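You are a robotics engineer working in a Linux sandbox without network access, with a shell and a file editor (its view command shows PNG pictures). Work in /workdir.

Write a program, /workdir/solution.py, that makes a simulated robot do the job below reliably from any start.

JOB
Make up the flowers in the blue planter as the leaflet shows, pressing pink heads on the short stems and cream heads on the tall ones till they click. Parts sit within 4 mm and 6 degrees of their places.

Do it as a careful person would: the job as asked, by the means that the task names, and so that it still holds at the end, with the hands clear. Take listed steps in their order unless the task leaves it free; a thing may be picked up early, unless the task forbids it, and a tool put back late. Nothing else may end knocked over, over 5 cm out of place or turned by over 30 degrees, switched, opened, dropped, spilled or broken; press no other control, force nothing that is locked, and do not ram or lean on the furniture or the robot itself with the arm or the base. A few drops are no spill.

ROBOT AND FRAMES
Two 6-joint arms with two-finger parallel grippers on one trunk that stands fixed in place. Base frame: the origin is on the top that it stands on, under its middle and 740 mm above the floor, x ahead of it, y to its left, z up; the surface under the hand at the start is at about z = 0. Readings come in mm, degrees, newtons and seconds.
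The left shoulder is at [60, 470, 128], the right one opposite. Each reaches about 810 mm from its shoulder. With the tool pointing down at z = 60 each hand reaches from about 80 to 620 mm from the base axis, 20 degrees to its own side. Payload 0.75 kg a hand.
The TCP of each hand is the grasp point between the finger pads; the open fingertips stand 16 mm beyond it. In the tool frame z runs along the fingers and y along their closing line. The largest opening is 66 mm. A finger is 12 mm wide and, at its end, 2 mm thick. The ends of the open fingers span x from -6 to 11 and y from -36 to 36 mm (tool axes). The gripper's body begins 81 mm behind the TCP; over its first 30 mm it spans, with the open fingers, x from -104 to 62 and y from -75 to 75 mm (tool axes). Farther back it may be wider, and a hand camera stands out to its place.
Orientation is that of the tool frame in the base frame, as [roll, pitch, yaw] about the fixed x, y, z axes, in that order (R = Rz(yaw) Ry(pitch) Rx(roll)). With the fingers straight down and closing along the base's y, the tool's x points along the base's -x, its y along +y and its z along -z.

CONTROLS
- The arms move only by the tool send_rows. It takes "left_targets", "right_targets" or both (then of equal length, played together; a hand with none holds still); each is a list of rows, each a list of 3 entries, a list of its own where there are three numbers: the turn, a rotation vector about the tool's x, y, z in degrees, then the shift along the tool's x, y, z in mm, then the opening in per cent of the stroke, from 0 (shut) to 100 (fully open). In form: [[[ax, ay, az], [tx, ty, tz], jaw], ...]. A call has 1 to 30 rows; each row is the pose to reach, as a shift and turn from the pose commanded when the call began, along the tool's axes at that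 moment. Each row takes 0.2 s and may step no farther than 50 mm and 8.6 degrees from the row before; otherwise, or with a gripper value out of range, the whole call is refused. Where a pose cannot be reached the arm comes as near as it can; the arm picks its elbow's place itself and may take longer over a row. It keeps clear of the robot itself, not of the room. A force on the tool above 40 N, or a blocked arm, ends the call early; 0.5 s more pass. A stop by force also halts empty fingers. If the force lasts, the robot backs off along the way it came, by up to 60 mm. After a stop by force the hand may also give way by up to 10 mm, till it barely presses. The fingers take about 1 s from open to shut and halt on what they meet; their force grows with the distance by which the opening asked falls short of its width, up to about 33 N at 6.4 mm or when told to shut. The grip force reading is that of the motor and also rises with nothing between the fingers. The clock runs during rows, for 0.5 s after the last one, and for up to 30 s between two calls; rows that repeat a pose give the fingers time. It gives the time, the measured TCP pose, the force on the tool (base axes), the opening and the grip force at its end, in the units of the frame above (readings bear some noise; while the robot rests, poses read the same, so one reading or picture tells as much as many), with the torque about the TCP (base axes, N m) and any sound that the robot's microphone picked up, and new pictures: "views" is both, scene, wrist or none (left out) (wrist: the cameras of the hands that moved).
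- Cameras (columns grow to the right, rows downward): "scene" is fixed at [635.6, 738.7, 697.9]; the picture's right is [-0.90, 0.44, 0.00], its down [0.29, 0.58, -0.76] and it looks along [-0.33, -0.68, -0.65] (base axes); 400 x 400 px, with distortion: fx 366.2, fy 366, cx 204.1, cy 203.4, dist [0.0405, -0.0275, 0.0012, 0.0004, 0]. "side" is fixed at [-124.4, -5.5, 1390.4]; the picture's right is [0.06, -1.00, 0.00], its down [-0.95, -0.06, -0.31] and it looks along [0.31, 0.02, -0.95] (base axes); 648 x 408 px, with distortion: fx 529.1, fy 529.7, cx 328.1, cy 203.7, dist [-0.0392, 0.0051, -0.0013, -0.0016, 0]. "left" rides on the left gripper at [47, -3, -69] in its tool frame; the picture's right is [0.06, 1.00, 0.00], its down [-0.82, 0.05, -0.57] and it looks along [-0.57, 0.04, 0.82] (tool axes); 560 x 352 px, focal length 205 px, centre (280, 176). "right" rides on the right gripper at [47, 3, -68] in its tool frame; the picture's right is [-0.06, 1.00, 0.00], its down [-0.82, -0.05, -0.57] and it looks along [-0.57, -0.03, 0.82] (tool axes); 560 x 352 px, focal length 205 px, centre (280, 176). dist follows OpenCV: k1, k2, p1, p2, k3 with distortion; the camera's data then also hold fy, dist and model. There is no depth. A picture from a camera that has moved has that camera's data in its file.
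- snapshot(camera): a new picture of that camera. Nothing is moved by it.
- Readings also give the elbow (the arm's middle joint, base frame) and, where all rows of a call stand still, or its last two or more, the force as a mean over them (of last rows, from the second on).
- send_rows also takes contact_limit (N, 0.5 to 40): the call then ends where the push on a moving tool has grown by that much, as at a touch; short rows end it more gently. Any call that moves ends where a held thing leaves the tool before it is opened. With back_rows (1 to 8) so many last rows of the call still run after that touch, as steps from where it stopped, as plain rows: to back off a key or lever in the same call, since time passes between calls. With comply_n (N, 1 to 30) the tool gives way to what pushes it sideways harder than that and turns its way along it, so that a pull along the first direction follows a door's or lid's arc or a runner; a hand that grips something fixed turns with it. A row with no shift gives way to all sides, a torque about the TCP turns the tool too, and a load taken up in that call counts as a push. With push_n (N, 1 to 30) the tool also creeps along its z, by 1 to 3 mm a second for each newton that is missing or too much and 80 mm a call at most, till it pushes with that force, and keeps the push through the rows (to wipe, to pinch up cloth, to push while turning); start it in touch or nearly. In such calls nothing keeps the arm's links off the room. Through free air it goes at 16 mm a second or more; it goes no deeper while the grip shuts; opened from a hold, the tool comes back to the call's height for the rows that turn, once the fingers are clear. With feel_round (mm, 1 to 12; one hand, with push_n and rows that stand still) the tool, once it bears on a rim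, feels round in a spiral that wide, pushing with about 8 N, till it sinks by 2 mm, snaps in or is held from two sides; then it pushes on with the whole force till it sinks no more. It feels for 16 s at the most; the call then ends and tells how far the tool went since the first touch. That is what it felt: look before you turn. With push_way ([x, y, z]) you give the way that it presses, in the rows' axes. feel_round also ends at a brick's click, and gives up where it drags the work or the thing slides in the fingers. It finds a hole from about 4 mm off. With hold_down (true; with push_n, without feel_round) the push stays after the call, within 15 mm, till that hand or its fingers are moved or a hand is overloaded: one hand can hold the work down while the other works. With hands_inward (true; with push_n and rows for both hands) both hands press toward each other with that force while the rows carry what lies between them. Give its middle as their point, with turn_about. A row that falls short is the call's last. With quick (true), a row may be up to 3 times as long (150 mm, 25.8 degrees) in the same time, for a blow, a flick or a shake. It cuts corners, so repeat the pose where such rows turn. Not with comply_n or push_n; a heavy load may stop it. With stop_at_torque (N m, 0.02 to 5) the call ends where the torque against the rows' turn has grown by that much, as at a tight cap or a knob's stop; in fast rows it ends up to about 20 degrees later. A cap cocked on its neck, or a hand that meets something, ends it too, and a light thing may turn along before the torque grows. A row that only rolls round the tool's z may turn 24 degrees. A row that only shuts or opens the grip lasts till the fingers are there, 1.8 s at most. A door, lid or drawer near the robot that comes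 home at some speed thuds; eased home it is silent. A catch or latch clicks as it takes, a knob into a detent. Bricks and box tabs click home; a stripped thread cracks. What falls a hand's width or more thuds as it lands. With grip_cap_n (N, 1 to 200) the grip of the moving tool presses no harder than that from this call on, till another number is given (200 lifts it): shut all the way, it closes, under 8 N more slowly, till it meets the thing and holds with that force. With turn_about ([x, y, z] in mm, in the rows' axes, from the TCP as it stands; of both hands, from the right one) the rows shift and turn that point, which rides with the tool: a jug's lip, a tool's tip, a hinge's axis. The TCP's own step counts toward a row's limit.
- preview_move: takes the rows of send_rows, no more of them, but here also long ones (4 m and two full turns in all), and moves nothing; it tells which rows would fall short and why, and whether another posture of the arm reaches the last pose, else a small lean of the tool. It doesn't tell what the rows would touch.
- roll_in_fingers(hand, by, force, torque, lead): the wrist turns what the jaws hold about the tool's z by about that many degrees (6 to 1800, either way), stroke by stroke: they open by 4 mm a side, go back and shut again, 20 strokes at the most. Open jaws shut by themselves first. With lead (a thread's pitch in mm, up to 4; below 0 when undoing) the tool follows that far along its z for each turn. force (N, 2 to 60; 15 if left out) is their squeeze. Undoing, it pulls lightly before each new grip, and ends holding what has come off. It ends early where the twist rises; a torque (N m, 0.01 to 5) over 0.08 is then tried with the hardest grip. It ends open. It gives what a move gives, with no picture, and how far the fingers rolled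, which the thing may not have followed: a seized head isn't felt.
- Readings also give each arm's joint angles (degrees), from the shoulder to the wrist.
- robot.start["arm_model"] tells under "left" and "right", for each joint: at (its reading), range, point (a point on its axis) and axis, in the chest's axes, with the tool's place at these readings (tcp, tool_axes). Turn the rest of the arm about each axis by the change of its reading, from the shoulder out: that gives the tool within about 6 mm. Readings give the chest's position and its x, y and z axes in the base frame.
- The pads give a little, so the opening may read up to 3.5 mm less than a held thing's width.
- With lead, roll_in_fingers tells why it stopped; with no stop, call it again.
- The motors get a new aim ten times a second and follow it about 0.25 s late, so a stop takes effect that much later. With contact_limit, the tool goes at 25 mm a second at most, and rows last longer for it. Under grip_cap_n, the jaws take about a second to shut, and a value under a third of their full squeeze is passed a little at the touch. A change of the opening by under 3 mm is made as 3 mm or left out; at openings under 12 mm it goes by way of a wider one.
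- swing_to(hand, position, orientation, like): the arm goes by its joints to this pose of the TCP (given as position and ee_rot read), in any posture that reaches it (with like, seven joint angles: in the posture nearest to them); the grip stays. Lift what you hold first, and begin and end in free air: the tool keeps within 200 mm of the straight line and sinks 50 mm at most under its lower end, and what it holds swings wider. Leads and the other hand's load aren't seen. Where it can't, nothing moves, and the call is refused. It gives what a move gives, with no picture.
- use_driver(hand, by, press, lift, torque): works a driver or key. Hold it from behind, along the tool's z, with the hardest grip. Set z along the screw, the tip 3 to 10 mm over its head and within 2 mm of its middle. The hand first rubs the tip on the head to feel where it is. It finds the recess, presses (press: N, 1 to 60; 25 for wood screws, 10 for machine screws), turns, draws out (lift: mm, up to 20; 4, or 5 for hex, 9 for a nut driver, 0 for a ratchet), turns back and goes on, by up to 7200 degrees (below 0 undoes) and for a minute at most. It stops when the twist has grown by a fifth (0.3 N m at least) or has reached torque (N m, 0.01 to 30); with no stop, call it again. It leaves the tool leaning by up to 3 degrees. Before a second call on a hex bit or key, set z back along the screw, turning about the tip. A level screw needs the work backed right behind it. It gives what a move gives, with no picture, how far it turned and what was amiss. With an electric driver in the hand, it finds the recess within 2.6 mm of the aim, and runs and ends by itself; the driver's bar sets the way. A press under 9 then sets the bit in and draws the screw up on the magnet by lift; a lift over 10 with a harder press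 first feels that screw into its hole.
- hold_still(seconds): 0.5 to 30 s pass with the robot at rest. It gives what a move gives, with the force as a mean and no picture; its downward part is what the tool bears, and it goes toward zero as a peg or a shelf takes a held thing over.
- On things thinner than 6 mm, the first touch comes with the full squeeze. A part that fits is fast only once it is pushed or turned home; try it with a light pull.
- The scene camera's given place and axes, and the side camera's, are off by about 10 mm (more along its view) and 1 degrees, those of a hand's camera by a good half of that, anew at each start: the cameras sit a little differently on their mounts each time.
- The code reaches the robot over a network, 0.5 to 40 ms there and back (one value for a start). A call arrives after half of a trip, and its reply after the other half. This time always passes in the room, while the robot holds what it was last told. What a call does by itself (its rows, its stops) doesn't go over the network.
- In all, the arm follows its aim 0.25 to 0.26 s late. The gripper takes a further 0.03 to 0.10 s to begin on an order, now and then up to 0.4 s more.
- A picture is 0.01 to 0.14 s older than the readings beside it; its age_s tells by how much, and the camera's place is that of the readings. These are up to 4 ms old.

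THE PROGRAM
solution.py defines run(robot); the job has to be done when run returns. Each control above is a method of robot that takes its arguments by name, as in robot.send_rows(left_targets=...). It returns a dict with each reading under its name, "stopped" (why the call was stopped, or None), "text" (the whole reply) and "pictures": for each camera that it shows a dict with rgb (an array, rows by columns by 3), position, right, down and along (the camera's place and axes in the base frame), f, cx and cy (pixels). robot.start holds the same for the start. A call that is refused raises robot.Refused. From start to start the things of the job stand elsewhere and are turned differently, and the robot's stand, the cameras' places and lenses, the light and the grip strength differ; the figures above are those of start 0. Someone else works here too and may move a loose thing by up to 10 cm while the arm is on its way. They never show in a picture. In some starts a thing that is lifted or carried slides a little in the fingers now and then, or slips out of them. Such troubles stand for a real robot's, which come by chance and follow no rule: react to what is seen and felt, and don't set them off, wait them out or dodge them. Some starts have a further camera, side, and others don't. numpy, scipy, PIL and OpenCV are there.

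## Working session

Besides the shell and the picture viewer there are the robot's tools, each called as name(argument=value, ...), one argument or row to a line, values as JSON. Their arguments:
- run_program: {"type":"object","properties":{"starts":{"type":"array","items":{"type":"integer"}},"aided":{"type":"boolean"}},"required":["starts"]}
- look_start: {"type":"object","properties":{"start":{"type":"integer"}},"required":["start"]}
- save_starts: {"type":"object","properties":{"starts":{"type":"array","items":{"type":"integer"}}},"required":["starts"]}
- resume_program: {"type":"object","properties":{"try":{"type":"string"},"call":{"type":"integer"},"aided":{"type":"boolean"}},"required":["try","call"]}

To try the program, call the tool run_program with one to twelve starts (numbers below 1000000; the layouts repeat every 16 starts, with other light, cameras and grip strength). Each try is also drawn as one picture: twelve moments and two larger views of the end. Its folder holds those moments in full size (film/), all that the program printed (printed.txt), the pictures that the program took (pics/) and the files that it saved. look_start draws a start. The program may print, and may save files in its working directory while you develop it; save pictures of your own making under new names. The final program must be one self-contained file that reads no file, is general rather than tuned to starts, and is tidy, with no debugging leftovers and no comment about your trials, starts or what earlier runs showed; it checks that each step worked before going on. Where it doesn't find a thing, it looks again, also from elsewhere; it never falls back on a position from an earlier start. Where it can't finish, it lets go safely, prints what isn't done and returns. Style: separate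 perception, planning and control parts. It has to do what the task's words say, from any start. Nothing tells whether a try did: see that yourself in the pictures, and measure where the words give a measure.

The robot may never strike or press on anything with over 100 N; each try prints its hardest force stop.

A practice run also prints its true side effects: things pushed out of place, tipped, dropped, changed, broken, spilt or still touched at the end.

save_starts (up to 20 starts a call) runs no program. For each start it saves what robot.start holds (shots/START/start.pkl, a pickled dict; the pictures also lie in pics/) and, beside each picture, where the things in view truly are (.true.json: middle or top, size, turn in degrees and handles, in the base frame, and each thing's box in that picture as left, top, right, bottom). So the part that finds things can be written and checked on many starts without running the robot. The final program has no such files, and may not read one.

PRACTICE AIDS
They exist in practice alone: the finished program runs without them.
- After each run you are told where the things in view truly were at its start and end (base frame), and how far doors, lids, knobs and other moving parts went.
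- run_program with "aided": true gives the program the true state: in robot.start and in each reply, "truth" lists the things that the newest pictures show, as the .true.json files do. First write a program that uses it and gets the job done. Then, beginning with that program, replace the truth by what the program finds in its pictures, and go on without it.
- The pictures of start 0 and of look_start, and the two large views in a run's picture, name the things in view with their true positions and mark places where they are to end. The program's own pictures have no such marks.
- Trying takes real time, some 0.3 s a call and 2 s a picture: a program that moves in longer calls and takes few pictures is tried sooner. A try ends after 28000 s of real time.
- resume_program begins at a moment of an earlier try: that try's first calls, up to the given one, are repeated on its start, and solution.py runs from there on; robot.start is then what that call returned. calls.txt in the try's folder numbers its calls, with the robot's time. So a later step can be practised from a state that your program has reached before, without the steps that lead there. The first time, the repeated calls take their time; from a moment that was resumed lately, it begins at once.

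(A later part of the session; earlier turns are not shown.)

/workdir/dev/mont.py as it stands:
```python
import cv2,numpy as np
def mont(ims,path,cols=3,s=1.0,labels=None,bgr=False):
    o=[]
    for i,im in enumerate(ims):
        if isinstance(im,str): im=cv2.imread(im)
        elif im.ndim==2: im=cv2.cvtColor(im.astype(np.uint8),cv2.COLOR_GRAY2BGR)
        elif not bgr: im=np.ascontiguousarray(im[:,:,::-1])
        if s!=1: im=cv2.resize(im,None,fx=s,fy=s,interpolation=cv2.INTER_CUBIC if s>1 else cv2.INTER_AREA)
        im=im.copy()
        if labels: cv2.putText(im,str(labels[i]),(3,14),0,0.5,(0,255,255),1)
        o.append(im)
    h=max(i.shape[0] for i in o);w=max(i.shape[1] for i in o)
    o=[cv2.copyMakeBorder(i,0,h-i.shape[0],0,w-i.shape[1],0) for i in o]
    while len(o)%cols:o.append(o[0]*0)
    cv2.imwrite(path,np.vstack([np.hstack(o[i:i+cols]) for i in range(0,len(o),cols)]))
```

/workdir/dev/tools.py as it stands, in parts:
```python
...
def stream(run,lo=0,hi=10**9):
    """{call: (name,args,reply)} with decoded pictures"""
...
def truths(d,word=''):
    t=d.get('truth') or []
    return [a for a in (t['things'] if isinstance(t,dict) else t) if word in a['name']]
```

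```bash
cd /workdir; ls runs | tail -20; ls runs/043*80004*; head -80 runs/043*80004*/out.txt | cut -c1-200; cat dev/t72.py; cat dev/t70.py; cat dev/sm.sh
```

```text
041_start5011
041_start5012
041_start5020
041_start5021
041_start5022
041_start5023
042_start80003
042_start80004
042_start80005
042_start80012
042_start80014
042_start80015
043_start17
043_start25
043_start5009
043_start5012
043_start5023
043_start70005
043_start80004
043_start80014
calls.txt
film
film.png
job1024.pkl
job413.pkl
job78.pkl
log.pkl
out.txt
pics
printed.txt
s_0080_001_confirm.jpg
s_0083_002_confirm.jpg
s_0085_003_confirm.jpg
s_0094_004_gauge.jpg
s_0096_005_gauge.jpg
s_0098_006_gauge.jpg
s_0100_007_gauge.jpg
s_0102_008_gauge.jpg
s_0109_009_gauge.jpg
s_0111_010_gauge.jpg
s_0113_011_gauge.jpg
s_0115_012_gauge.jpg
s_0118_013_gauge.jpg
s_0127_014_gauge.jpg
s_0129_015_gauge.jpg
s_0131_016_gauge.jpg
s_0133_017_gauge.jpg
s_0136_018_gauge.jpg
s_0145_019_gauge.jpg
s_0147_020_gauge.jpg
s_0149_021_gauge.jpg
s_0151_022_gauge.jpg
s_0156_023_gauge.jpg
s_0179_024_confirm.jpg
s_0182_025_confirm.jpg
s_0184_026_confirm.jpg
s_0196_027_gauge.jpg
s_0200_028_gauge.jpg
s_0202_029_gauge.jpg
s_0204_030_gauge.jpg
s_0206_031_gauge.jpg
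s_0212_032_gauge.jpg
s_0216_033_gauge.jpg
s_0218_034_gauge.jpg
s_0220_035_gauge.jpg
s_0222_036_gauge.jpg
s_0230_037_gauge.jpg
s_0232_038_gauge.jpg
s_0236_039_gauge.jpg
s_0238_040_gauge.jpg
s_0240_041_gauge.jpg
s_0290_042_gauge.jpg
s_0296_043_gauge.jpg
s_0298_044_gauge.jpg
s_0300_045_gauge.jpg
s_0306_046_gauge.jpg
s_0324_047_confirm.jpg
s_0327_048_confirm.jpg
s_0329_049_confirm.jpg
s_0340_050_gauge.jpg
s_0344_051_gauge.jpg
s_0346_052_gauge.jpg
s_0348_053_gauge.jpg
s_0350_054_gauge.jpg
s_0357_055_gauge.jpg
s_0361_056_gauge.jpg
s_0363_057_gauge.jpg
s_0365_058_gauge.jpg
s_0367_059_gauge.jpg
s_0418_060_gauge.jpg
s_0422_061_gauge.jpg
s_0424_062_gauge.jpg
s_0426_063_gauge.jpg
s_0428_064_gauge.jpg
s_0477_065_gauge.jpg
s_0481_066_gauge.jpg
s_0483_067_gauge.jpg
s_0485_068_gauge.jpg
s_0490_069_gauge.jpg
s_0554_070_confirm.jpg
s_0557_071_confirm.jpg
s_0559_072_confirm.jpg
s_0570_073_gauge.jpg
s_0574_074_gauge.jpg
s_0576_075_gauge.jpg
s_0578_076_gauge.jpg
s_0580_077_gauge.jpg
s_0635_078_gauge.jpg
s_0639_079_gauge.jpg
s_0641_080_gauge.jpg
s_0643_081_gauge.jpg
s_0645_082_gauge.jpg
s_0695_083_gauge.jpg
s_0699_084_gauge.jpg
s_0701_085_gauge.jpg
s_0703_086_gauge.jpg
s_0705_087_gauge.jpg
s_0755_088_gauge.jpg
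s_0757_089_gauge.jpg
s_0761_090_gauge.jpg
s_0763_091_gauge.jpg
s_0765_092_gauge.jpg
s_0799_093_confirm.jpg
s_0802_094_confirm.jpg
s_0804_095_confirm.jpg
s_0815_096_gauge.jpg
s_0819_097_gauge.jpg
s_0821_098_gauge.jpg
s_0824_099_gauge.jpg
s_0829_100_gauge.jpg
s_0883_101_gauge.jpg
s_0887_102_gauge.jpg
s_0889_103_gauge.jpg
s_0891_104_gauge.jpg
s_0896_105_gauge.jpg
s_0905_106_gauge.jpg
s_0909_107_gauge.jpg
s_0911_108_gauge.jpg
s_0914_109_gauge.jpg
s_0916_110_gauge.jpg
s_0968_111_gauge.jpg
s_0972_112_gauge.jpg
s_0976_113_gauge.jpg
s_0981_114_gauge.jpg
s_0983_115_gauge.jpg
solution.py
78 box planter [0 [0]] 1 [285.9 268.   24.4]
78 box block [0 [0]] 0.95 [507.2 252.9  27.1]
78 box block [42 [0]] 0 None
78 box block [25 [-8 8]] 0 None
78 table at 2.01
78 STEP block None t=123 cpu=30 mb=419
78 PICK block [507. 253.  26.] left 0.7 1.2  
78 move left [[-25 27 70 -1 82 -102]]
79    off [ 0.08 -0.11  0.05 -0.21 -0.23  0.09]
80 confirm block 0.98 226 [ 0.   0.3 -1.3] [-0.62 -0.17 -0.03]
83 confirm block 0.45 271 [-1.1  1.3 -0.1] [0.03 0.26 0.04]
85 confirm block 0.36 275 [-0.82  0.06 -0.15] [-0.01 -0.01  0.1 ]
86       creep [ 0.7 -3.5 -2.6] [-0.4 -0.6  1.5]
87       creep [ 1.  -3.4 -0.6] [-3.2  2.3  0.1]
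88       creep [ 1.3 -2.6  2.5] [-7.4  3.  -1. ]
89 closed 57.7 33.2 [ 4.8 -0.  53.5] [-0.01  0.   -1.  ]
90 HOLD block left 1.3  
90 move left [[-28 18 77 0 87 -108] [-40 -8 117 -1 72 -126]]
91    off [-0.21  0.04 -0.08 -0.15 -0.18 -0.24]
91 move right [[59 -5 101 -99 46 -55] [83 33 101 -155 39 -70]]
93    off [-0.2  -0.15  0.12  0.13 -0.91 -0.09]
93 viewpoint right [-162. -164.   92.]
94 gauge None [1 111 1]
94 move right [[88 35 72 -68 30 -143]]
95    off [ 0.16 -0.19  0.55 -0.26  0.08  0.32]
95 viewpoint right [-162.  -94.  166.]
96 gauge None [0.97 33 0.91]
96 move right [[60 30 53 6 61 -134] [50 37 56 50 61 -138]]
97    off [ 0.09 -0.56  0.62 -0.49 -0.24 -0.23]
97 viewpoint right [ 126. -222.  161.]
98 gauge None [0.97 28 0.95]
98 move right [[84 38 41 -28 73 -38] [82 43 43 -29 67 -37]]
99    off [ 0.  -0.5  1.3  0.1 -0.6  0.4]
99 viewpoint right [ -49. -181.  165.]
100 gauge None [0.96 23 0.7]
100 move right [[83 21 84 -21 39 37]]
101    off [ 0.16  0.04  0.03 -0.25 -0.01  0.34]
101 viewpoint right [-140. -241.  112.]
102 gauge [0.48 155 0.42] [1 47 1]
102    goal [285.7 268.6  43.6] change [-0.42  0.6   0.99] sd 4.16 tilt [0.9 1.9]
105 SETBACK the block and its place cannot be seen well
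105 HOLD block left 4.2  
105 move right [[37 -4 88 -12 70 19] [-15 -30 100 0 90 0]]
106    off [ 0.93 -0.01 -0.2  -0.31  0.21  0.59]
106 move right [[28 -15 80 -74 73 -34] [83 33 101 -155 39 -70]]
108    off [-0.01 -0.43 -0.17  0.78 -0.62 -0.76]
108 viewpoint right [-163. -163.   97.]
109 gauge None [0.99 87 1]
109 move right [[88 35 72 -68 30 -143]]
110    off [-0.11  0.11 -0.16  0.51 -0.09 -0.7 ]
110 viewpoint right [-160.  -92.  167.]
111 gauge None [0.97 32 0.92]
111 move right [[55 31 52 43 51 -149] [54 42 52 49 57 -135]]
112    off [ 0.03 -0.31  0.59 -0.55  0.2   0.24]
112 viewpoint right [ 105. -185.  131.]
113 gauge None [0.83 20 0.92]
113 move right [[80 15 86 -31 29 -88] [80 16 91 -38 24 -80]]
114    off [ 0.26 -0.15 -0.   -0.35  0.23  0.81]
114 viewpoint right [ -59. -216.  202.]
115 gauge None [1 21 0.97]
115 move right [[80 -16 65 -34 31 -83] [94 -19 54 -50 30 -86] [160 -7 60 -65 85 -148] [120 55 40 -83 80 -140]]
117    off [-0.09 -0.71  0.97  0.55 -0.37  0.6 ]
117 viewpoint right [-429. -116.  181.]
118 gauge [0.57 140 0.68] [1 69 1]
118    goal [286.4 266.8  42.6] change [ 0.3 -1.3 -0. ] sd 4.14 tilt [-1.  2.]
121 SETBACK the block and its place cannot be seen well
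121 HOLD block left 7.2  
121 move right [[145 36 48 -84 93 -102] [148 -39 44 -76 74 -139] [17 -57 84 -10 61 -15] [-15 -30 100 0 90 0]]
124    off [ 0.07 -0.37 -0.36  0.2   0.33  0.26]
124 move right [[63 11 82 -110 46 -60] [83 33 101 -155 39 -70]]
126    off [ 0.1   0.35 -0.87  0.75 -0.54 -0.71]
126 viewpoint right [-164. -161.   94.]
127 gauge None [1 78 1]
127 move right [[88 35 72 -68 30 -143]]
128    off [-0.02 -0.12  0.25  0.57  0.07 -0.71]
128 viewpoint right [-161.  -94.  166.]
129 gauge None [0.99 29 0.97]
129 move right [[71 29 62 -4 52 -146] [50 37 56 50 61 -138]]
130    off [ 0.24 -0.13  0.01 -0.39  0.02  0.19]
130 viewpoint right [ 125. -220.  160.]
"""the block on its way into the planter: true offsets, in the planter's frame"""
from tools import *
import re
verbose='-v' in sys.argv
for f in sorted(glob.glob('/workdir/runs/0[34]*/out.txt')):
    run=f.split('/')[-2]
    if len(sys.argv)>1+verbose and run not in sys.argv: continue
    L=open(f).read().split('\n'); 
    try: end=next(int(l.split()[0]) for l in L if ' STEP sprig' in l); a=max(int(l.split()[0]) for l in L if ' HOLD block' in l)
    except Exception: continue
    S=stream(run,a,end); rows=[]; p0=None
    for c in sorted(S):
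        P,B=truths(S[c][2],'planter'),truths(S[c][2],'block')
        if P and B:
            F=pose(P[0]['centre'],axis_turn(2,P[0]['yaw']*DEG)); p=carry(inverse(F),np.array(B[0]['centre'],float)); p0=F if p0 is None else p0
            rows.append((c,S[c][0],p,np.degrees(wrap((B[0]['yaw']-P[0]['yaw'])*DEG,np.pi)),B[0]['tilt'],carry(inverse(p0),F[:3,3])[:2]))
    if not rows: continue
    if verbose:
        R={r[0]:r for r in rows}; print('==',run)
        for c in range(a,end):
            if c in R and R[c][2][2]<100: print(c,R[c][1][:4],R[c][2].round(1),'yaw',round(R[c][3]),'tilt',R[c][4],'planter',R[c][5].round(1),' || '.join(l[len(str(c)):].strip()[:90] for l in L if l.startswith(f'{c} ') and 'move' not in l and ' off' not in l))
    else:
        r=[r for r in rows if r[2][2]<52]
        if r: print(run,r[0][0],r[0][2].round(1),'yaw',round(r[0][3]),'tilt',r[0][4],'nudge',rows[-1][5].round(1),'feel'*any('feeling' in l and a<int(l.split()[0])<end for l in L))
from tools import *
run,call,hand=sys.argv[1],int(sys.argv[2]),sys.argv[3]
foot,axis=np.array(eval(sys.argv[4])),unit(np.array(eval(sys.argv[5])))
job=load_job(run,call); S=stream(run,call-30,call); rep=dict(job.rig.link.reply)
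for c in sorted(S): rep.update(S[c][2])
job.rig.link.reply=rep; rig=job.rig; arm=rig.arms[hand]
view=View(rig.link.models,OTHER[hand],rep); held=Thing('tall stem',upright_frame(foot,axis))
block=job.done[('block',None)]
near=min([t for t in rig.room.racked()],key=lambda t:norm(t.middle-eval(sys.argv[6]))); rig.room.things.remove(near)
screens=rig.screens([block],[arm])+block.solids(); tool=view.models[hand].tool(view.joints[hand])
print('eye in tool',carry(inverse(tool),view.eye))
ims=[]
for doubt,angle,slide,out in SLIPS[:14]:
    frame=(pose(GRIP_POINT+out*UP,axis_turn(1,angle*DEG))@pose(-GRIP_POINT)@held.frame@pose(slide*UP))
    fit=Fit(RAISED_SHAPES[held.kind],frame,[view],[3,3,3,1.5,4,1],carry(inverse(frame),GRIP_POINT)*UP,np.eye(3),tool,screens=screens).run(5)
    print(round(doubt,2),angle,slide,out,'agree',round(fit.agreement,2),len(fit.hits),'end',round(fit.end_seen(0),2),'moved',fit.moved[:3],fit.moved[3:]/DEG,'foot',fit.frame[:3,3],'tilt',(tool@fit.frame)[:2,2]/DEG)
    if len(ims)<3: ims.append(cv2.resize(overlay(view,tool@fit.frame,fit.shape,size=420),(420,420)))
im=view.rgb.copy()
for h in range(0,181,20): cv2.circle(im,view.project(carry(tool,held.at(h)))[0].astype(int),2,(255,0,0),-1)
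ims.append(cv2.resize(im,None,fx=1.5,fy=1.5))
mont(ims,'/workdir/v/a.png',2,1)
#!/bin/bash
# summary of runs: sm.sh 028
for d in /workdir/runs/$1_start*; do echo "== $(basename $d) $(tail -1 $d/calls.txt 2>/dev/null)"; grep -E "SETBACK|CRASH|Error|missed|feeling|TRUTH|END|handover$|handover |relay|! .*(stopped|reach)" $d/out.txt | grep -v "^[0-9]* handover [0-9]\|PICK" | cut -c1-${2:-170}; done
```

```bash
cd /workdir/dev; cat > t73.py <<'E'
from tools import *
run=sys.argv[1]; S=stream(run,int(sys.argv[2]),int(sys.argv[3]))
for c in sorted(S):
    B=truths(S[c][2],sys.argv[4] if len(sys.argv)>4 else 'block')
    if B: print(c,S[c][0],[(b['centre'],b['yaw'],b['tilt']) for b in B])
E
python t73.py 043_start80004 70 95; 
echo; grep -h "confirm block" ../runs/03[0-9]*/out.txt ../runs/04*/out.txt | awk '{print $4}' | sort -n | uniq -c | head -40
echo; grep -H "confirm block" ../runs/03[0-9]*/out.txt ../runs/04*/out.txt | awk '$4<0.85' | cut -c1-150 | head -50
```

```text
70 send_rows [([506.0, 255.0, 25.0], -99.0, 0)]
71 snapshot [([506.0, 255.0, 25.0], -99.0, 0)]
72 send_rows [([506.0, 255.0, 25.0], -99.0, 0)]
73 snapshot [([506.0, 255.0, 25.0], -99.0, 0)]
74 send_rows [([506.0, 255.0, 25.0], -99.0, 0)]
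75 snapshot [([506.0, 255.0, 25.0], -99.0, 0)]
76 send_rows [([506.0, 255.0, 25.0], -99.0, 0)]
77 snapshot [([506.0, 255.0, 25.0], -99.0, 0)]
78 send_rows [([506.0, 255.0, 25.0], -99.0, 0)]
79 send_rows [([506.0, 255.0, 25.0], -99.0, 0)]
80 snapshot [([506.0, 255.0, 25.0], -99.0, 0)]
81 send_rows [([506.0, 255.0, 25.0], -99.0, 0)]
82 send_rows [([516.0, 312.0, 25.0], -99.0, 0)]
83 snapshot [([516.0, 312.0, 25.0], -99.0, 0)]
84 send_rows [([516.0, 312.0, 25.0], -99.0, 0)]
85 snapshot [([516.0, 312.0, 25.0], -99.0, 0)]
86 send_rows [([516.0, 312.0, 25.0], -99.0, 0)]
87 send_rows [([516.0, 312.0, 25.0], -99.0, 0)]
88 send_rows [([516.0, 312.0, 25.0], -99.0, 0)]
89 send_rows [([514.0, 312.0, 25.0], -99.0, 0)]
90 send_rows [([511.0, 311.0, 75.0], -99.0, 1)]
91 send_rows [([285.0, 323.0, 102.0], -90.0, 1)]
92 send_rows [([284.0, 323.0, 102.0], -90.0, 1)]
93 send_rows [([283.0, 323.0, 102.0], -90.0, 1)]
94 snapshot [([283.0, 323.0, 102.0], -90.0, 1)]
95 send_rows [([283.0, 323.0, 102.0], -90.0, 2)]

      1 0.08
      1 0.09
      1 0.1
      2 0.11
      1 0.12
      1 0.13
      1 0.14
      4 0.15
      3 0.16
      2 0.17
      2 0.18
      2 0.19
      1 0.2
      2 0.21
      1 0.23
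      1 0.24
      2 0.25
      1 0.26
      1 0.36
      1 0.45
      1 0.51
      1 0.64
      2 0.67
      2 0.68
      1 0.7
      2 0.72
      1 0.73
      1 0.74
      4 0.75
      3 0.76
      1 0.77
      5 0.78
      6 0.79
     18 0.8
     12 0.81
      7 0.82
      8 0.83
      5 0.84
      7 0.85
     12 0.86

../runs/030_start17/out.txt:80 confirm block 0.8 239 [-0.25 -0.45 -0.72] [-0.18  0.15 -0.07]
../runs/030_start17/out.txt:83 confirm block 0.8 292 [-0.02 -0.15 -1.  ] [-0.13 -0.02  0.02]
../runs/030_start17/out.txt:85 confirm block 0.81 331 [ 0.21 -0.24 -0.68] [-0.19 -0.15  0.02]
../runs/030_start19/out.txt:114 confirm block 0.75 128 [-0.15  0.   -0.34] [ 0.07 -0.13  0.02]
../runs/030_start23/out.txt:80 confirm block 0.83 247 [-0.39 -0.51 -0.91] [-0.83  0.14 -0.01]
../runs/030_start23/out.txt:83 confirm block 0.78 304 [ 0.09 -0.12 -0.95] [-0.67 -0.07  0.05]
../runs/030_start23/out.txt:85 confirm block 0.72 357 [ 0.01 -0.17 -0.07] [-0.22 -0.11  0.03]
../runs/030_start28/out.txt:111 confirm block 0.8 234 [-1.  -0.3 -1.5] [-0.15  0.38 -0.07]
../runs/030_start28/out.txt:114 confirm block 0.8 282 [ 0.2  0.5 -1.3] [-0.22 -0.01 -0.03]
../runs/030_start28/out.txt:116 confirm block 0.78 157 [-0.23  0.48 -0.95] [0.13 0.21 0.05]
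../runs/031_start19/out.txt:115 confirm block 0.74 130 [-0.08  0.14 -0.43] [ 0.06 -0.05  0.01]
../runs/031_start30/out.txt:85 confirm block 0.82 161 [ 0.2 -0.2 -1.7] [-0.1  -0.15 -0.03]
../runs/032_start17/out.txt:80 confirm block 0.8 240 [ 0.4  0.1 -1.3] [-0.18  0.14 -0.01]
../runs/032_start17/out.txt:83 confirm block 0.8 293 [ 0.1  0.  -1.6] [-0.16 -0.06 -0.06]
../runs/032_start17/out.txt:85 confirm block 0.81 330 [-0.1 -0.2 -1.3] [-0.1  -0.    0.05]
../runs/032_start24/out.txt:85 confirm block 0.83 306 [ 0.08  0.05 -0.05] [-0.09 -0.1  -0.04]
../runs/032_start25/out.txt:85 confirm block 0.81 160 [-0.04 -0.14 -0.84] [-0.08 -0.15 -0.09]
../runs/032_start26/out.txt:85 confirm block 0.82 135 [ 0.3 -0.1 -1.8] [-0.09  0.06  0.08]
../runs/032_start27/out.txt:83 confirm block 0.82 260 [ 0.15  0.26 -0.73] [-0.26 -0.06 -0.04]
../runs/032_start27/out.txt:85 confirm block 0.81 292 [-0.53 -0.17 -0.84] [-0.25  0.05 -0.05]
../runs/032_start28/out.txt:112 confirm block 0.81 233 [-1.2 -0.3 -1.5] [-0.2   0.38 -0.03]
../runs/032_start28/out.txt:115 confirm block 0.77 281 [ 0.4  0.3 -1.9] [-0.1  -0.15 -0.04]
../runs/032_start28/out.txt:117 confirm block 0.76 283 [-0.1 -0.1 -1.3] [-0.07  0.1  -0.01]
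../runs/034_start32/out.txt:116 confirm block 0.8 220 [-0.1 -0.1 -2. ] [-0.39 -0.04  0.05]
../runs/034_start34/out.txt:120 confirm block 0.81 161 [-0.1  0.3 -1.8] [-0.12  0.06 -0.1 ]
../runs/034_start39/out.txt:80 confirm block 0.84 251 [-0.2  0.3 -1.3] [-0.37 -0.06  0.02]
../runs/034_start39/out.txt:83 confirm block 0.81 311 [-0.  -0.4 -1.5] [-0.4  -0.03 -0.03]
../runs/034_start39/out.txt:85 confirm block 0.8 357 [ 0.2  0.  -1.1] [-0.05 -0.08  0.08]
../runs/034_start39/out.txt:115 confirm block 0.21 230 [-4.6 -2.7  0.6] [-0.   0.2 -1.4]
../runs/034_start39/out.txt:133 confirm block 0.19 278 [-2.1  3.2  0.1] [-0.43  0.21  0.09]
../runs/034_start39/out.txt:151 confirm block 0.15 231 [ 3.4 -2.7  0.7] [ 0.24 -0.45 -0.01]
../runs/034_start39/out.txt:169 confirm block 0.18 229 [-0.4 -3.6 -0.5] [0.35 0.03 0.13]
../runs/034_start39/out.txt:187 confirm block 0.2 280 [-2.   2.8  0.1] [-0.5   0.27  0.09]
../runs/034_start39/out.txt:205 confirm block 0.25 206 [-2.5 -2.2  0.8] [-0.01  0.44  0.14]
../runs/034_start39/out.txt:223 confirm block 0.17 229 [ 0.7 -3.4 -0.4] [ 0.24 -0.06  0.11]
../runs/034_start39/out.txt:241 confirm block 0.25 207 [-2.3 -2.8  0.8] [-0.01  0.44 -0.1 ]
../runs/034_start39/out.txt:259 confirm block 0.13 234 [ 0.5 -2.4 -0.6] [-0.3 -0.2 -2.6]
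../runs/034_start39/out.txt:262 confirm block 0.15 231 [-0.1 -2.8 -0.8] [-0.1 -0.3 -2.5]
../runs/034_start39/out.txt:280 confirm block 0.15 232 [ 3.5 -2.8  1.1] [ 0.25 -0.48 -0.04]
../runs/034_start39/out.txt:298 confirm block 0.21 280 [-2.6  2.4  0.4] [-0.43  0.32  0.25]
../runs/034_start39/out.txt:316 confirm block 0.17 233 [ 1.2  3.2 -0.4] [ 0.1  0.1 -2. ]
../runs/034_start39/out.txt:334 confirm block 0.18 282 [ 2.2 -2.7  0.3] [ 0.42 -0.27 -0.19]
../runs/034_start39/out.txt:352 confirm block 0.24 206 [-1.2 -1.4  0.4] [0.01 0.2  0.13]
../runs/034_start39/out.txt:370 confirm block 0.15 230 [ 1.  -3.1 -0.1] [ 0.27 -0.1   0.77]
../runs/034_start39/out.txt:388 confirm block 0.14 232 [ 3.3 -3.   0.9] [ 0.29 -0.4  -0.07]
../runs/034_start39/out.txt:406 confirm block 0.26 207 [-3.2 -1.8  1.1] [0.12 0.59 0.24]
../runs/034_start39/out.txt:424 confirm block 0.16 230 [ 0.5 -3.6 -0.2] [ 0.33 -0.09  0.18]
../runs/034_start40/out.txt:85 confirm block 0.82 305 [ 0.39  0.08 -0.59] [-0.04 -0.06 -0.09]
../runs/034_start43/out.txt:83 confirm block 0.83 278 [ 0.6 -0.4 -1.1] [-0.61 -0.04  0.04]
../runs/034_start43/out.txt:117 confirm block 0.84 136 [0.18 0.07 0.04] [ 0.03 -0.07 -0.  ]
```

```bash
cd /workdir/dev; for k in "short stem" "tall stem" "pink head" "cream head"; do echo "$k"; grep -h "confirm $k" ../runs/03[0-9]*/out.txt ../runs/04*/out.txt | awk '{printf "%.1f\n", int($5*10)/10}' | sort -n | uniq -c | tr '\n' ';'; echo; done; echo sprig;  grep -h "confirm sprig" ../runs/03[0-9]*/out.txt ../runs/04*/out.txt | awk '{printf "%.1f\n", int($4*10)/10}' | sort -n | uniq -c | tr '\n' ';'; echo; cat ../src/f_room.py
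```

```text
short stem
      4 0.0;      2 0.1;      3 0.5;     14 0.6;     29 0.7;     36 0.8;    127 0.9;    272 1.0;
tall stem
      3 0.0;      1 0.4;      1 0.6;      3 0.8;    198 0.9;    340 1.0;
pink head
      8 0.0;      1 0.1;      1 0.4;      3 0.5;     11 0.6;     15 0.7;     70 0.8;    357 0.9;     50 1.0;
cream head
      2 0.1;      5 0.2;     11 0.3;     15 0.4;     16 0.5;     24 0.6;     38 0.7;    124 0.8;    375 0.9;      2 1.0;
sprig
     19 0.0;      4 0.1;      2 0.2;      5 0.5;      6 0.6;      5 0.7;      9 0.8;    116 0.9;    497 1.0;
from e_find import *
# ======================================================================================
# Perception: what else is in the room
# ======================================================================================

WORK_LOW, WORK_HIGH = np.array([-60.0, -600, 0]), np.array([800.0, 830, 200])
CELL = 5.0
PLAN = lattice([-300, -950, 0], [950, 950, 0], CELL)[:, :, 0]
CLUTTER_HEIGHT, SAFE_HEIGHT = 35.0, 270.0


class Footprint:
    """All that lies over some cells of the plan, up to a height."""

    def __init__(self, cells, height):
        outside, inside = ndimage.distance_transform_edt(~cells), ndimage.distance_transform_edt(cells)
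        self.apart = CELL * (outside - inside + cells - 0.5)
        self.low, self.high = np.full(3, -np.inf), np.array([np.inf, np.inf, height])

    def distance(self, points):
        cell = np.clip((points[:, :2] - PLAN[0, 0, :2]) / CELL + 0.5, 0, np.array(self.apart.shape) - 1).astype(int)
        out = np.c_[self.apart[cell[:, 0], cell[:, 1]], points[:, 2] - self.high[2]]
        return norm(np.maximum(out, 0)) + np.minimum(out.max(-1), 0)


def cells_round(points, margin):
    """The cells of the plan within a margin of the points' convex hull."""
    mask = np.ones(PLAN.shape[:2], np.uint8)
    corners = np.round((points[:, :2] - PLAN[0, 0, :2]) / CELL).astype(np.int32)
    cv2.fillConvexPoly(mask, cv2.convexHull(np.ascontiguousarray(corners[:, ::-1])), 0)
    return cv2.distanceTransform(mask, cv2.DIST_L2, 5) * CELL <= margin


def bare_table(views):
    """The cells of the plan that look like the table in most pictures."""
    seen = []
    for view in views:
        pixels = view.project(PLAN)[0]
        tint = sample(cv2.GaussianBlur(np.dstack(tints(view)), (0, 0), 1), pixels) / np.float32([0.2, 0.045, 0.09])
        seen.append(np.where(sample(open_mask(view), pixels)[..., None] > 0, tint, np.inf).astype(np.float16))
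        view.cache.pop('tints')
    seen = np.sort(seen, 0)
    count = np.isfinite(seen).sum(0, keepdims=True)
    usual = np.nan_to_num(np.take_along_axis(seen, count // 2 * (count > 1), 0)[0].astype(float), posinf=99)
    x, y = (PLAN[..., 0] - 300) / 500, PLAN[..., 1] / 850
    terms = np.stack([x ** i * y ** j for i in range(4) for j in range(4 - i)], -1)
    core = np.hypot(x, y) < 0.6
    bare = core & (norm(usual) < 1.3)
    for _ in range(6):
        shading = terms @ np.linalg.lstsq(terms[bare], usual[bare], rcond=None)[0]
        labels = ndimage.label(ndimage.binary_opening(norm(usual - shading) < 1, np.ones((3, 3))))[0]
        bare = np.isin(labels, labels[core & (labels > 0)])
    return bare


def feature_cloud(views):
    """Points in space for all features that two pictures agree on."""
    points = []
    for a, b in itertools.combinations(views, 2):
        pairs = match(a, b)
        rays = np.stack([a.rays(features(a)[0][pairs[:, 0]]), b.rays(features(b)[0][pairs[:, 1]])], 1)
        eyes = np.broadcast_to([a.eye, b.eye], rays.shape)
        met = meet(eyes, rays)
        sharp = (rays[:, 0] * rays[:, 1]).sum(1) < np.cos(8 * DEG)
        points.append(met[sharp & (norm(unit(met[:, None] - eyes) - rays).max(1) < 0.003)])
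    return np.vstack(points)


def largest_cluster(points, gap):
    near = cKDTree(points).query_pairs(gap, output_type='ndarray')
    labels = connected_components(coo_matrix((np.ones(len(near)), near.T), (len(points),) * 2))[1]
    return labels == np.bincount(labels).argmax()


def find_sheets(cloud):
    """Solids for the printed sheets that stand on the table, each folded like a tent."""
    points = np.unique(np.round(cloud[(cloud[:, 2] > 60) & (cloud[:, 2] < 400)] / 5), axis=0) * 5
    chance, sheets = np.random.default_rng(0), []
    while len(points) > 40:
        first = chance.integers(len(points), size=400)
        near = cKDTree(points).query(points[first], 40)[1]
        a, b, c = points[first], points[near[:, 25]], points[near[:, 39]]
        normals = unit(np.cross(b - a, c - a))
        on_plane = (np.abs(normals @ points.T - (normals * a).sum(1)[:, None]) < 6) & (norm(normals) > 0.5)[:, None]
        members = np.flatnonzero(on_plane[on_plane.sum(1).argmax()])
        for _ in range(3):
            members = members[largest_cluster(points[members], 50)]
            middle = points[members].mean(0)
            normal = np.linalg.svd(points[members] - middle, full_matrices=False)[2][-1]
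            face, members = points[members], np.flatnonzero(np.abs((points - middle) @ normal) < 6)
        if len(face) < 40:
            break
        level = unit(np.cross(UP, normal))
        axes = np.c_[level, np.cross(normal, level), normal]
        local = (face - middle) @ axes
        low, high = local.min(0) * [1, 1, 0.5] - [20, 100, 0], local.max(0) * [1, 1, 0.5] + [20, 20, 0]
        front = pose(middle + axes @ (low + high) / 2, axes)
        ridge = pose(middle + high[1] * axes[:, 1] + (low + high)[0] / 2 * level)
        back = ridge @ pose(rotation=axis_turn(2, np.pi)) @ inverse(ridge) @ front
        sheets += [Solid(frame, (high - low) / 2) for frame in (front, back)]
        points = points[clearance(sheets, points, 30) > 25]
    return sheets


def find_rack(stems, was):
    """The frame of the rack in which upright stems stand, as near as may be to where it was; None if unclear."""
    feet = np.array([stem.at(25) * [1, 1, 0] for stem in stems])
    best, best_score = None, min(len(stems), 6) - 0.5 if was is not None else 5.5
    for a, b in itertools.combinations(range(len(stems)), 2):
        for hole_a, hole_b in itertools.product(RACK_HOLES[stems[a].kind], RACK_HOLES[stems[b].kind]):
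            axes = axis_turn(2, bearing(feet[b] - feet[a]) - bearing(hole_b - hole_a))
            frame = pose((feet[a] + feet[b] - axes @ (hole_a + hole_b)) / 2, axes)
            misses = np.array([norm(carry(frame, RACK_HOLES[stem.kind]) - foot).min()
                               for stem, foot in zip(stems, feet)])
            score = (misses < 6).sum() - np.minimum(misses, 6).mean() / 100
            if was is not None:
                score -= np.dot(pose_gap(frame, was), [1e-3, 0.1])
            if score > best_score:
                best, best_score = frame, score
    return best


class Room:
    """The parts, and everything else that the arms have to keep clear of."""

    # The robot's own post, which leans back, with its foot and its head, and the plates under the arms.
    TRUNK = [Solid(pose([-78, 0, 310], axis_turn(1, -18 * DEG)), [0, 0, 270], 26),
             Solid(pose([0, 0, 20]), [0, 0, 35], 47), Solid(pose([-125, 0, 650]), [45, 20, 50], 30),
             *(Solid(pose(shoulder(hand) * [1, 1, 0]), [78, 78, 8], 14) for hand in SIDE)]

    def __init__(self, views):
        self.things, self.rack, self.clutter, self.unknown = [], None, None, None
        self.sheets = find_sheets(feature_cloud(views))
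        self.covered = ndimage.binary_opening(~bare_table(views), np.ones((7, 7)))

    def may_hold_part(self, points):
        return (clearance(self.sheets, points, 20) > 12) & (norm(points[:, :2]) > 50)

    def racked(self):
        """The loose stems that stand upright."""
        return [thing for thing in self.things if 'stem' in thing.kind and thing.axis[2] > 0.9 and not thing.fitted]

    def mark_out(self):
        """Tells the parts from the clutter, and the work area round them from the unknown beyond it."""
        racked = self.racked()
        rack = find_rack(racked, self.rack)
        if rack is not None:
            self.rack = rack
            self.covered &= ~cells_round(carry(rack, RACK_SIZE * lattice([-0.5] * 3, [0.5] * 3, 1).reshape(-1, 3)), 20)
        for thing in self.things:
            if thing not in racked:
                self.covered &= ~cells_round(thing.corners, 15)
        self.covered = ndimage.binary_opening(self.covered, np.ones((6, 6)))
        if racked and rack is None:
            self.covered |= cells_round(np.array([thing.at(0) for thing in racked]), 28)
        corners = np.vstack([thing.corners for thing in self.things] + [[shoulder(hand) for hand in SIDE]])
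        known = cells_round(corners, 190) & (PLAN[..., 0] < max(corners[:, 0].max() + 35, 620)) | (PLAN[..., 0] < 300)
        self.clutter, self.unknown = Footprint(self.covered, CLUTTER_HEIGHT), Footprint(~known, SAFE_HEIGHT)

    def solids(self, skip=()):
        """Everything but the table and the clutter."""
        rack = [] if self.rack is None else [Solid(shifted(self.rack, RACK_SIZE * UP / 2), RACK_SIZE / 2)]
        return (self.TRUNK + self.sheets + rack + [self.unknown]
                + [solid for thing in self.things if thing not in skip for solid in thing.solids()])

    def of_kind(self, kind):
        return [thing for thing in self.things if thing.kind == kind]

    def arrangement(self):
        """The planter and all that has been fitted into it."""
        return [thing for thing in self.things if thing.fitted or thing.kind == 'planter']

    def move_arrangement(self, thing, frame):
        """Moves the whole arrangement so that one of its parts gets this frame."""
        change = frame @ np.linalg.inv(thing.frame)
        for member in self.arrangement():
            member.frame = change @ member.frame

    def take_in(self, views, low, high, in_hand=()):
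        """Finds anew the loose parts whose middles lie in a box of space; in_hand names the kinds that are held.

        Standing stems, which pictures of the table often show only in part, are kept unless they are seen to be gone.
        """
        def inside(thing):
            return np.all((thing.middle[:2] > low[:2]) & (thing.middle[:2] < high[:2]))

        evidence = Evidence(views)
        seated = any(block.fitted for block in self.of_kind('block'))
        for kind in ('block',) if seated else ('planter', 'block'):
            known = self.of_kind(kind)
            if kind in in_hand or known and not inside(known[0]):
                continue
            found = find_box(evidence, kind, low - 150, high + 150, seated)
            if found and known and known[0] in self.arrangement():
                self.move_arrangement(known[0], laid_level(found.frame, known[0].frame))
            elif found or kind == 'block' and not seated:
                self.things = [thing for thing in self.things if thing not in known] + [found] * bool(found)
        thirds = np.array([(0.3, 0.5), (0.5, 0.75), (0.75, 0.96)])
        standing = [stem for stem in self.racked() if not evidence.denies(stem, thirds * LENGTH[stem.kind])]
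        self.things = [thing for thing in self.things
                       if thing.fitted or thing.kind in ('planter', 'block') or thing in standing or not inside(thing)]
        for thing in self.things:
            if thing.kind not in ('planter', 'block'):
                evidence.explain(thing)
        for found in find_small_parts(evidence, low, high, self.may_hold_part):
            if not any(found.same_as(thing) for thing in self.things):
                self.things.append(found)


def laid_level(frame, like):
    """The frame, level and at the height of another, and turned half round if that is more like it."""
    angle = bearing(like[:3, 0]) + wrap(bearing(frame[:3, 0]) - bearing(like[:3, 0]), np.pi)
    return pose([*frame[:2, 3], like[2, 3]], axis_turn(2, angle))
```

```bash
cd /workdir; cat dev/ed.py; grep -h "SETBACK" runs/03[5-9]*/out.txt runs/04[0-2]*/out.txt | sed 's/^[0-9]* //' | sed -E 's/(pink|cream) head/head/; s/(short|tall) stem/stem/' | cut -c1-70 | sort | uniq -c | sort -rn | head -40; grep -h -A1 "HOLD block" runs/04[0-2]*/out.txt | head -4; grep -h "gauge" runs/04[0-2]*/out.txt | awk '$1<135' | cut -d' ' -f3-4 | sort | uniq -c | sort -k2 | awk '{print $2}' | tr '\n' ' '
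```

```text
def sub(f,*pairs):
    f='/workdir/src/'+f; s=open(f).read()
    for a,b in zip(pairs[::2],pairs[1::2]):
        assert a in s,(f,a[:70]); s=s.replace(a,b)
    open(f,'w').write(s)
def cut(f,a,b,new=''):
    f='/workdir/src/'+f; s=open(f).read(); i=s.index(a); j=s.index(b,i) if b else len(s)
    open(f,'w').write(s[:i]+new+s[j:])
    104 SETBACK the stem is not where it was
     61 SETBACK no way to go on with the head was found
     37 SETBACK (injected miss)
     31 SETBACK the fingers did not shut on the sprig
     26 SETBACK the head missed its stem
     23 SETBACK no way to take a stem was found
     21 SETBACK the sprig is not where it was
     16 SETBACK no loose stem is in sight
     15 SETBACK the stem lies otherwise than it seemed
     13 SETBACK the stem has slipped in the fingers
     13 SETBACK the block is not where it was
     12 SETBACK the stem did not go into its hole
     12 SETBACK (injected) lay down head
     10 SETBACK the stem is not in the fingers
     10 SETBACK no loose block is in sight
      9 SETBACK the right arm has no free way
      9 SETBACK (info) caught True
      8 SETBACK the head is not where it was
      8 SETBACK the fingers did not shut on the stem
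      7 SETBACK the sprig has slipped in the fingers
      7 SETBACK the head lies otherwise than it seemed
      7 SETBACK the head has slipped in the fingers
      7 SETBACK (injected) weak2
      7 SETBACK (injected) pull
      7 SETBACK (injected) missed handover
      6 SETBACK (injected) miss
      6 SETBACK (injected) lay down stem
      6 SETBACK (injected) lay down sprig
      5 SETBACK the block is not in the fingers
      5 SETBACK (info) caught False
      4 SETBACK the stem and its place cannot be seen well
      4 SETBACK the sprig is not to be seen in the fingers
      4 SETBACK the head is not in the fingers
      4 SETBACK no loose head is in sight
      3 SETBACK (injected) weak3
      2 SETBACK the sprig is not in the fingers
      2 SETBACK the left arm was held up on a straight move
      2 SETBACK the fingers did not get round the head
      1 SETBACK the right arm was held up on a straight move
      1 SETBACK the head and its place cannot be seen well
89 HOLD block left 1.9  
89 move left [[-58 -1 111 -12 61 -132]]
--
120 HOLD block right 2.5  
[0.63 [0.65 [0.65 [0.66 [0.67 [0.67 [0.7 [0.73 [0.75 [0.76 [0.76 [0.77 [0.8 [0.82 [0.83 [0.84 [0.84 [0.84 [0.85 [0.86 [0.88 [0.9 [0.92 [0.93 [0.94 [0.95 [0.96 [0.98 
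```

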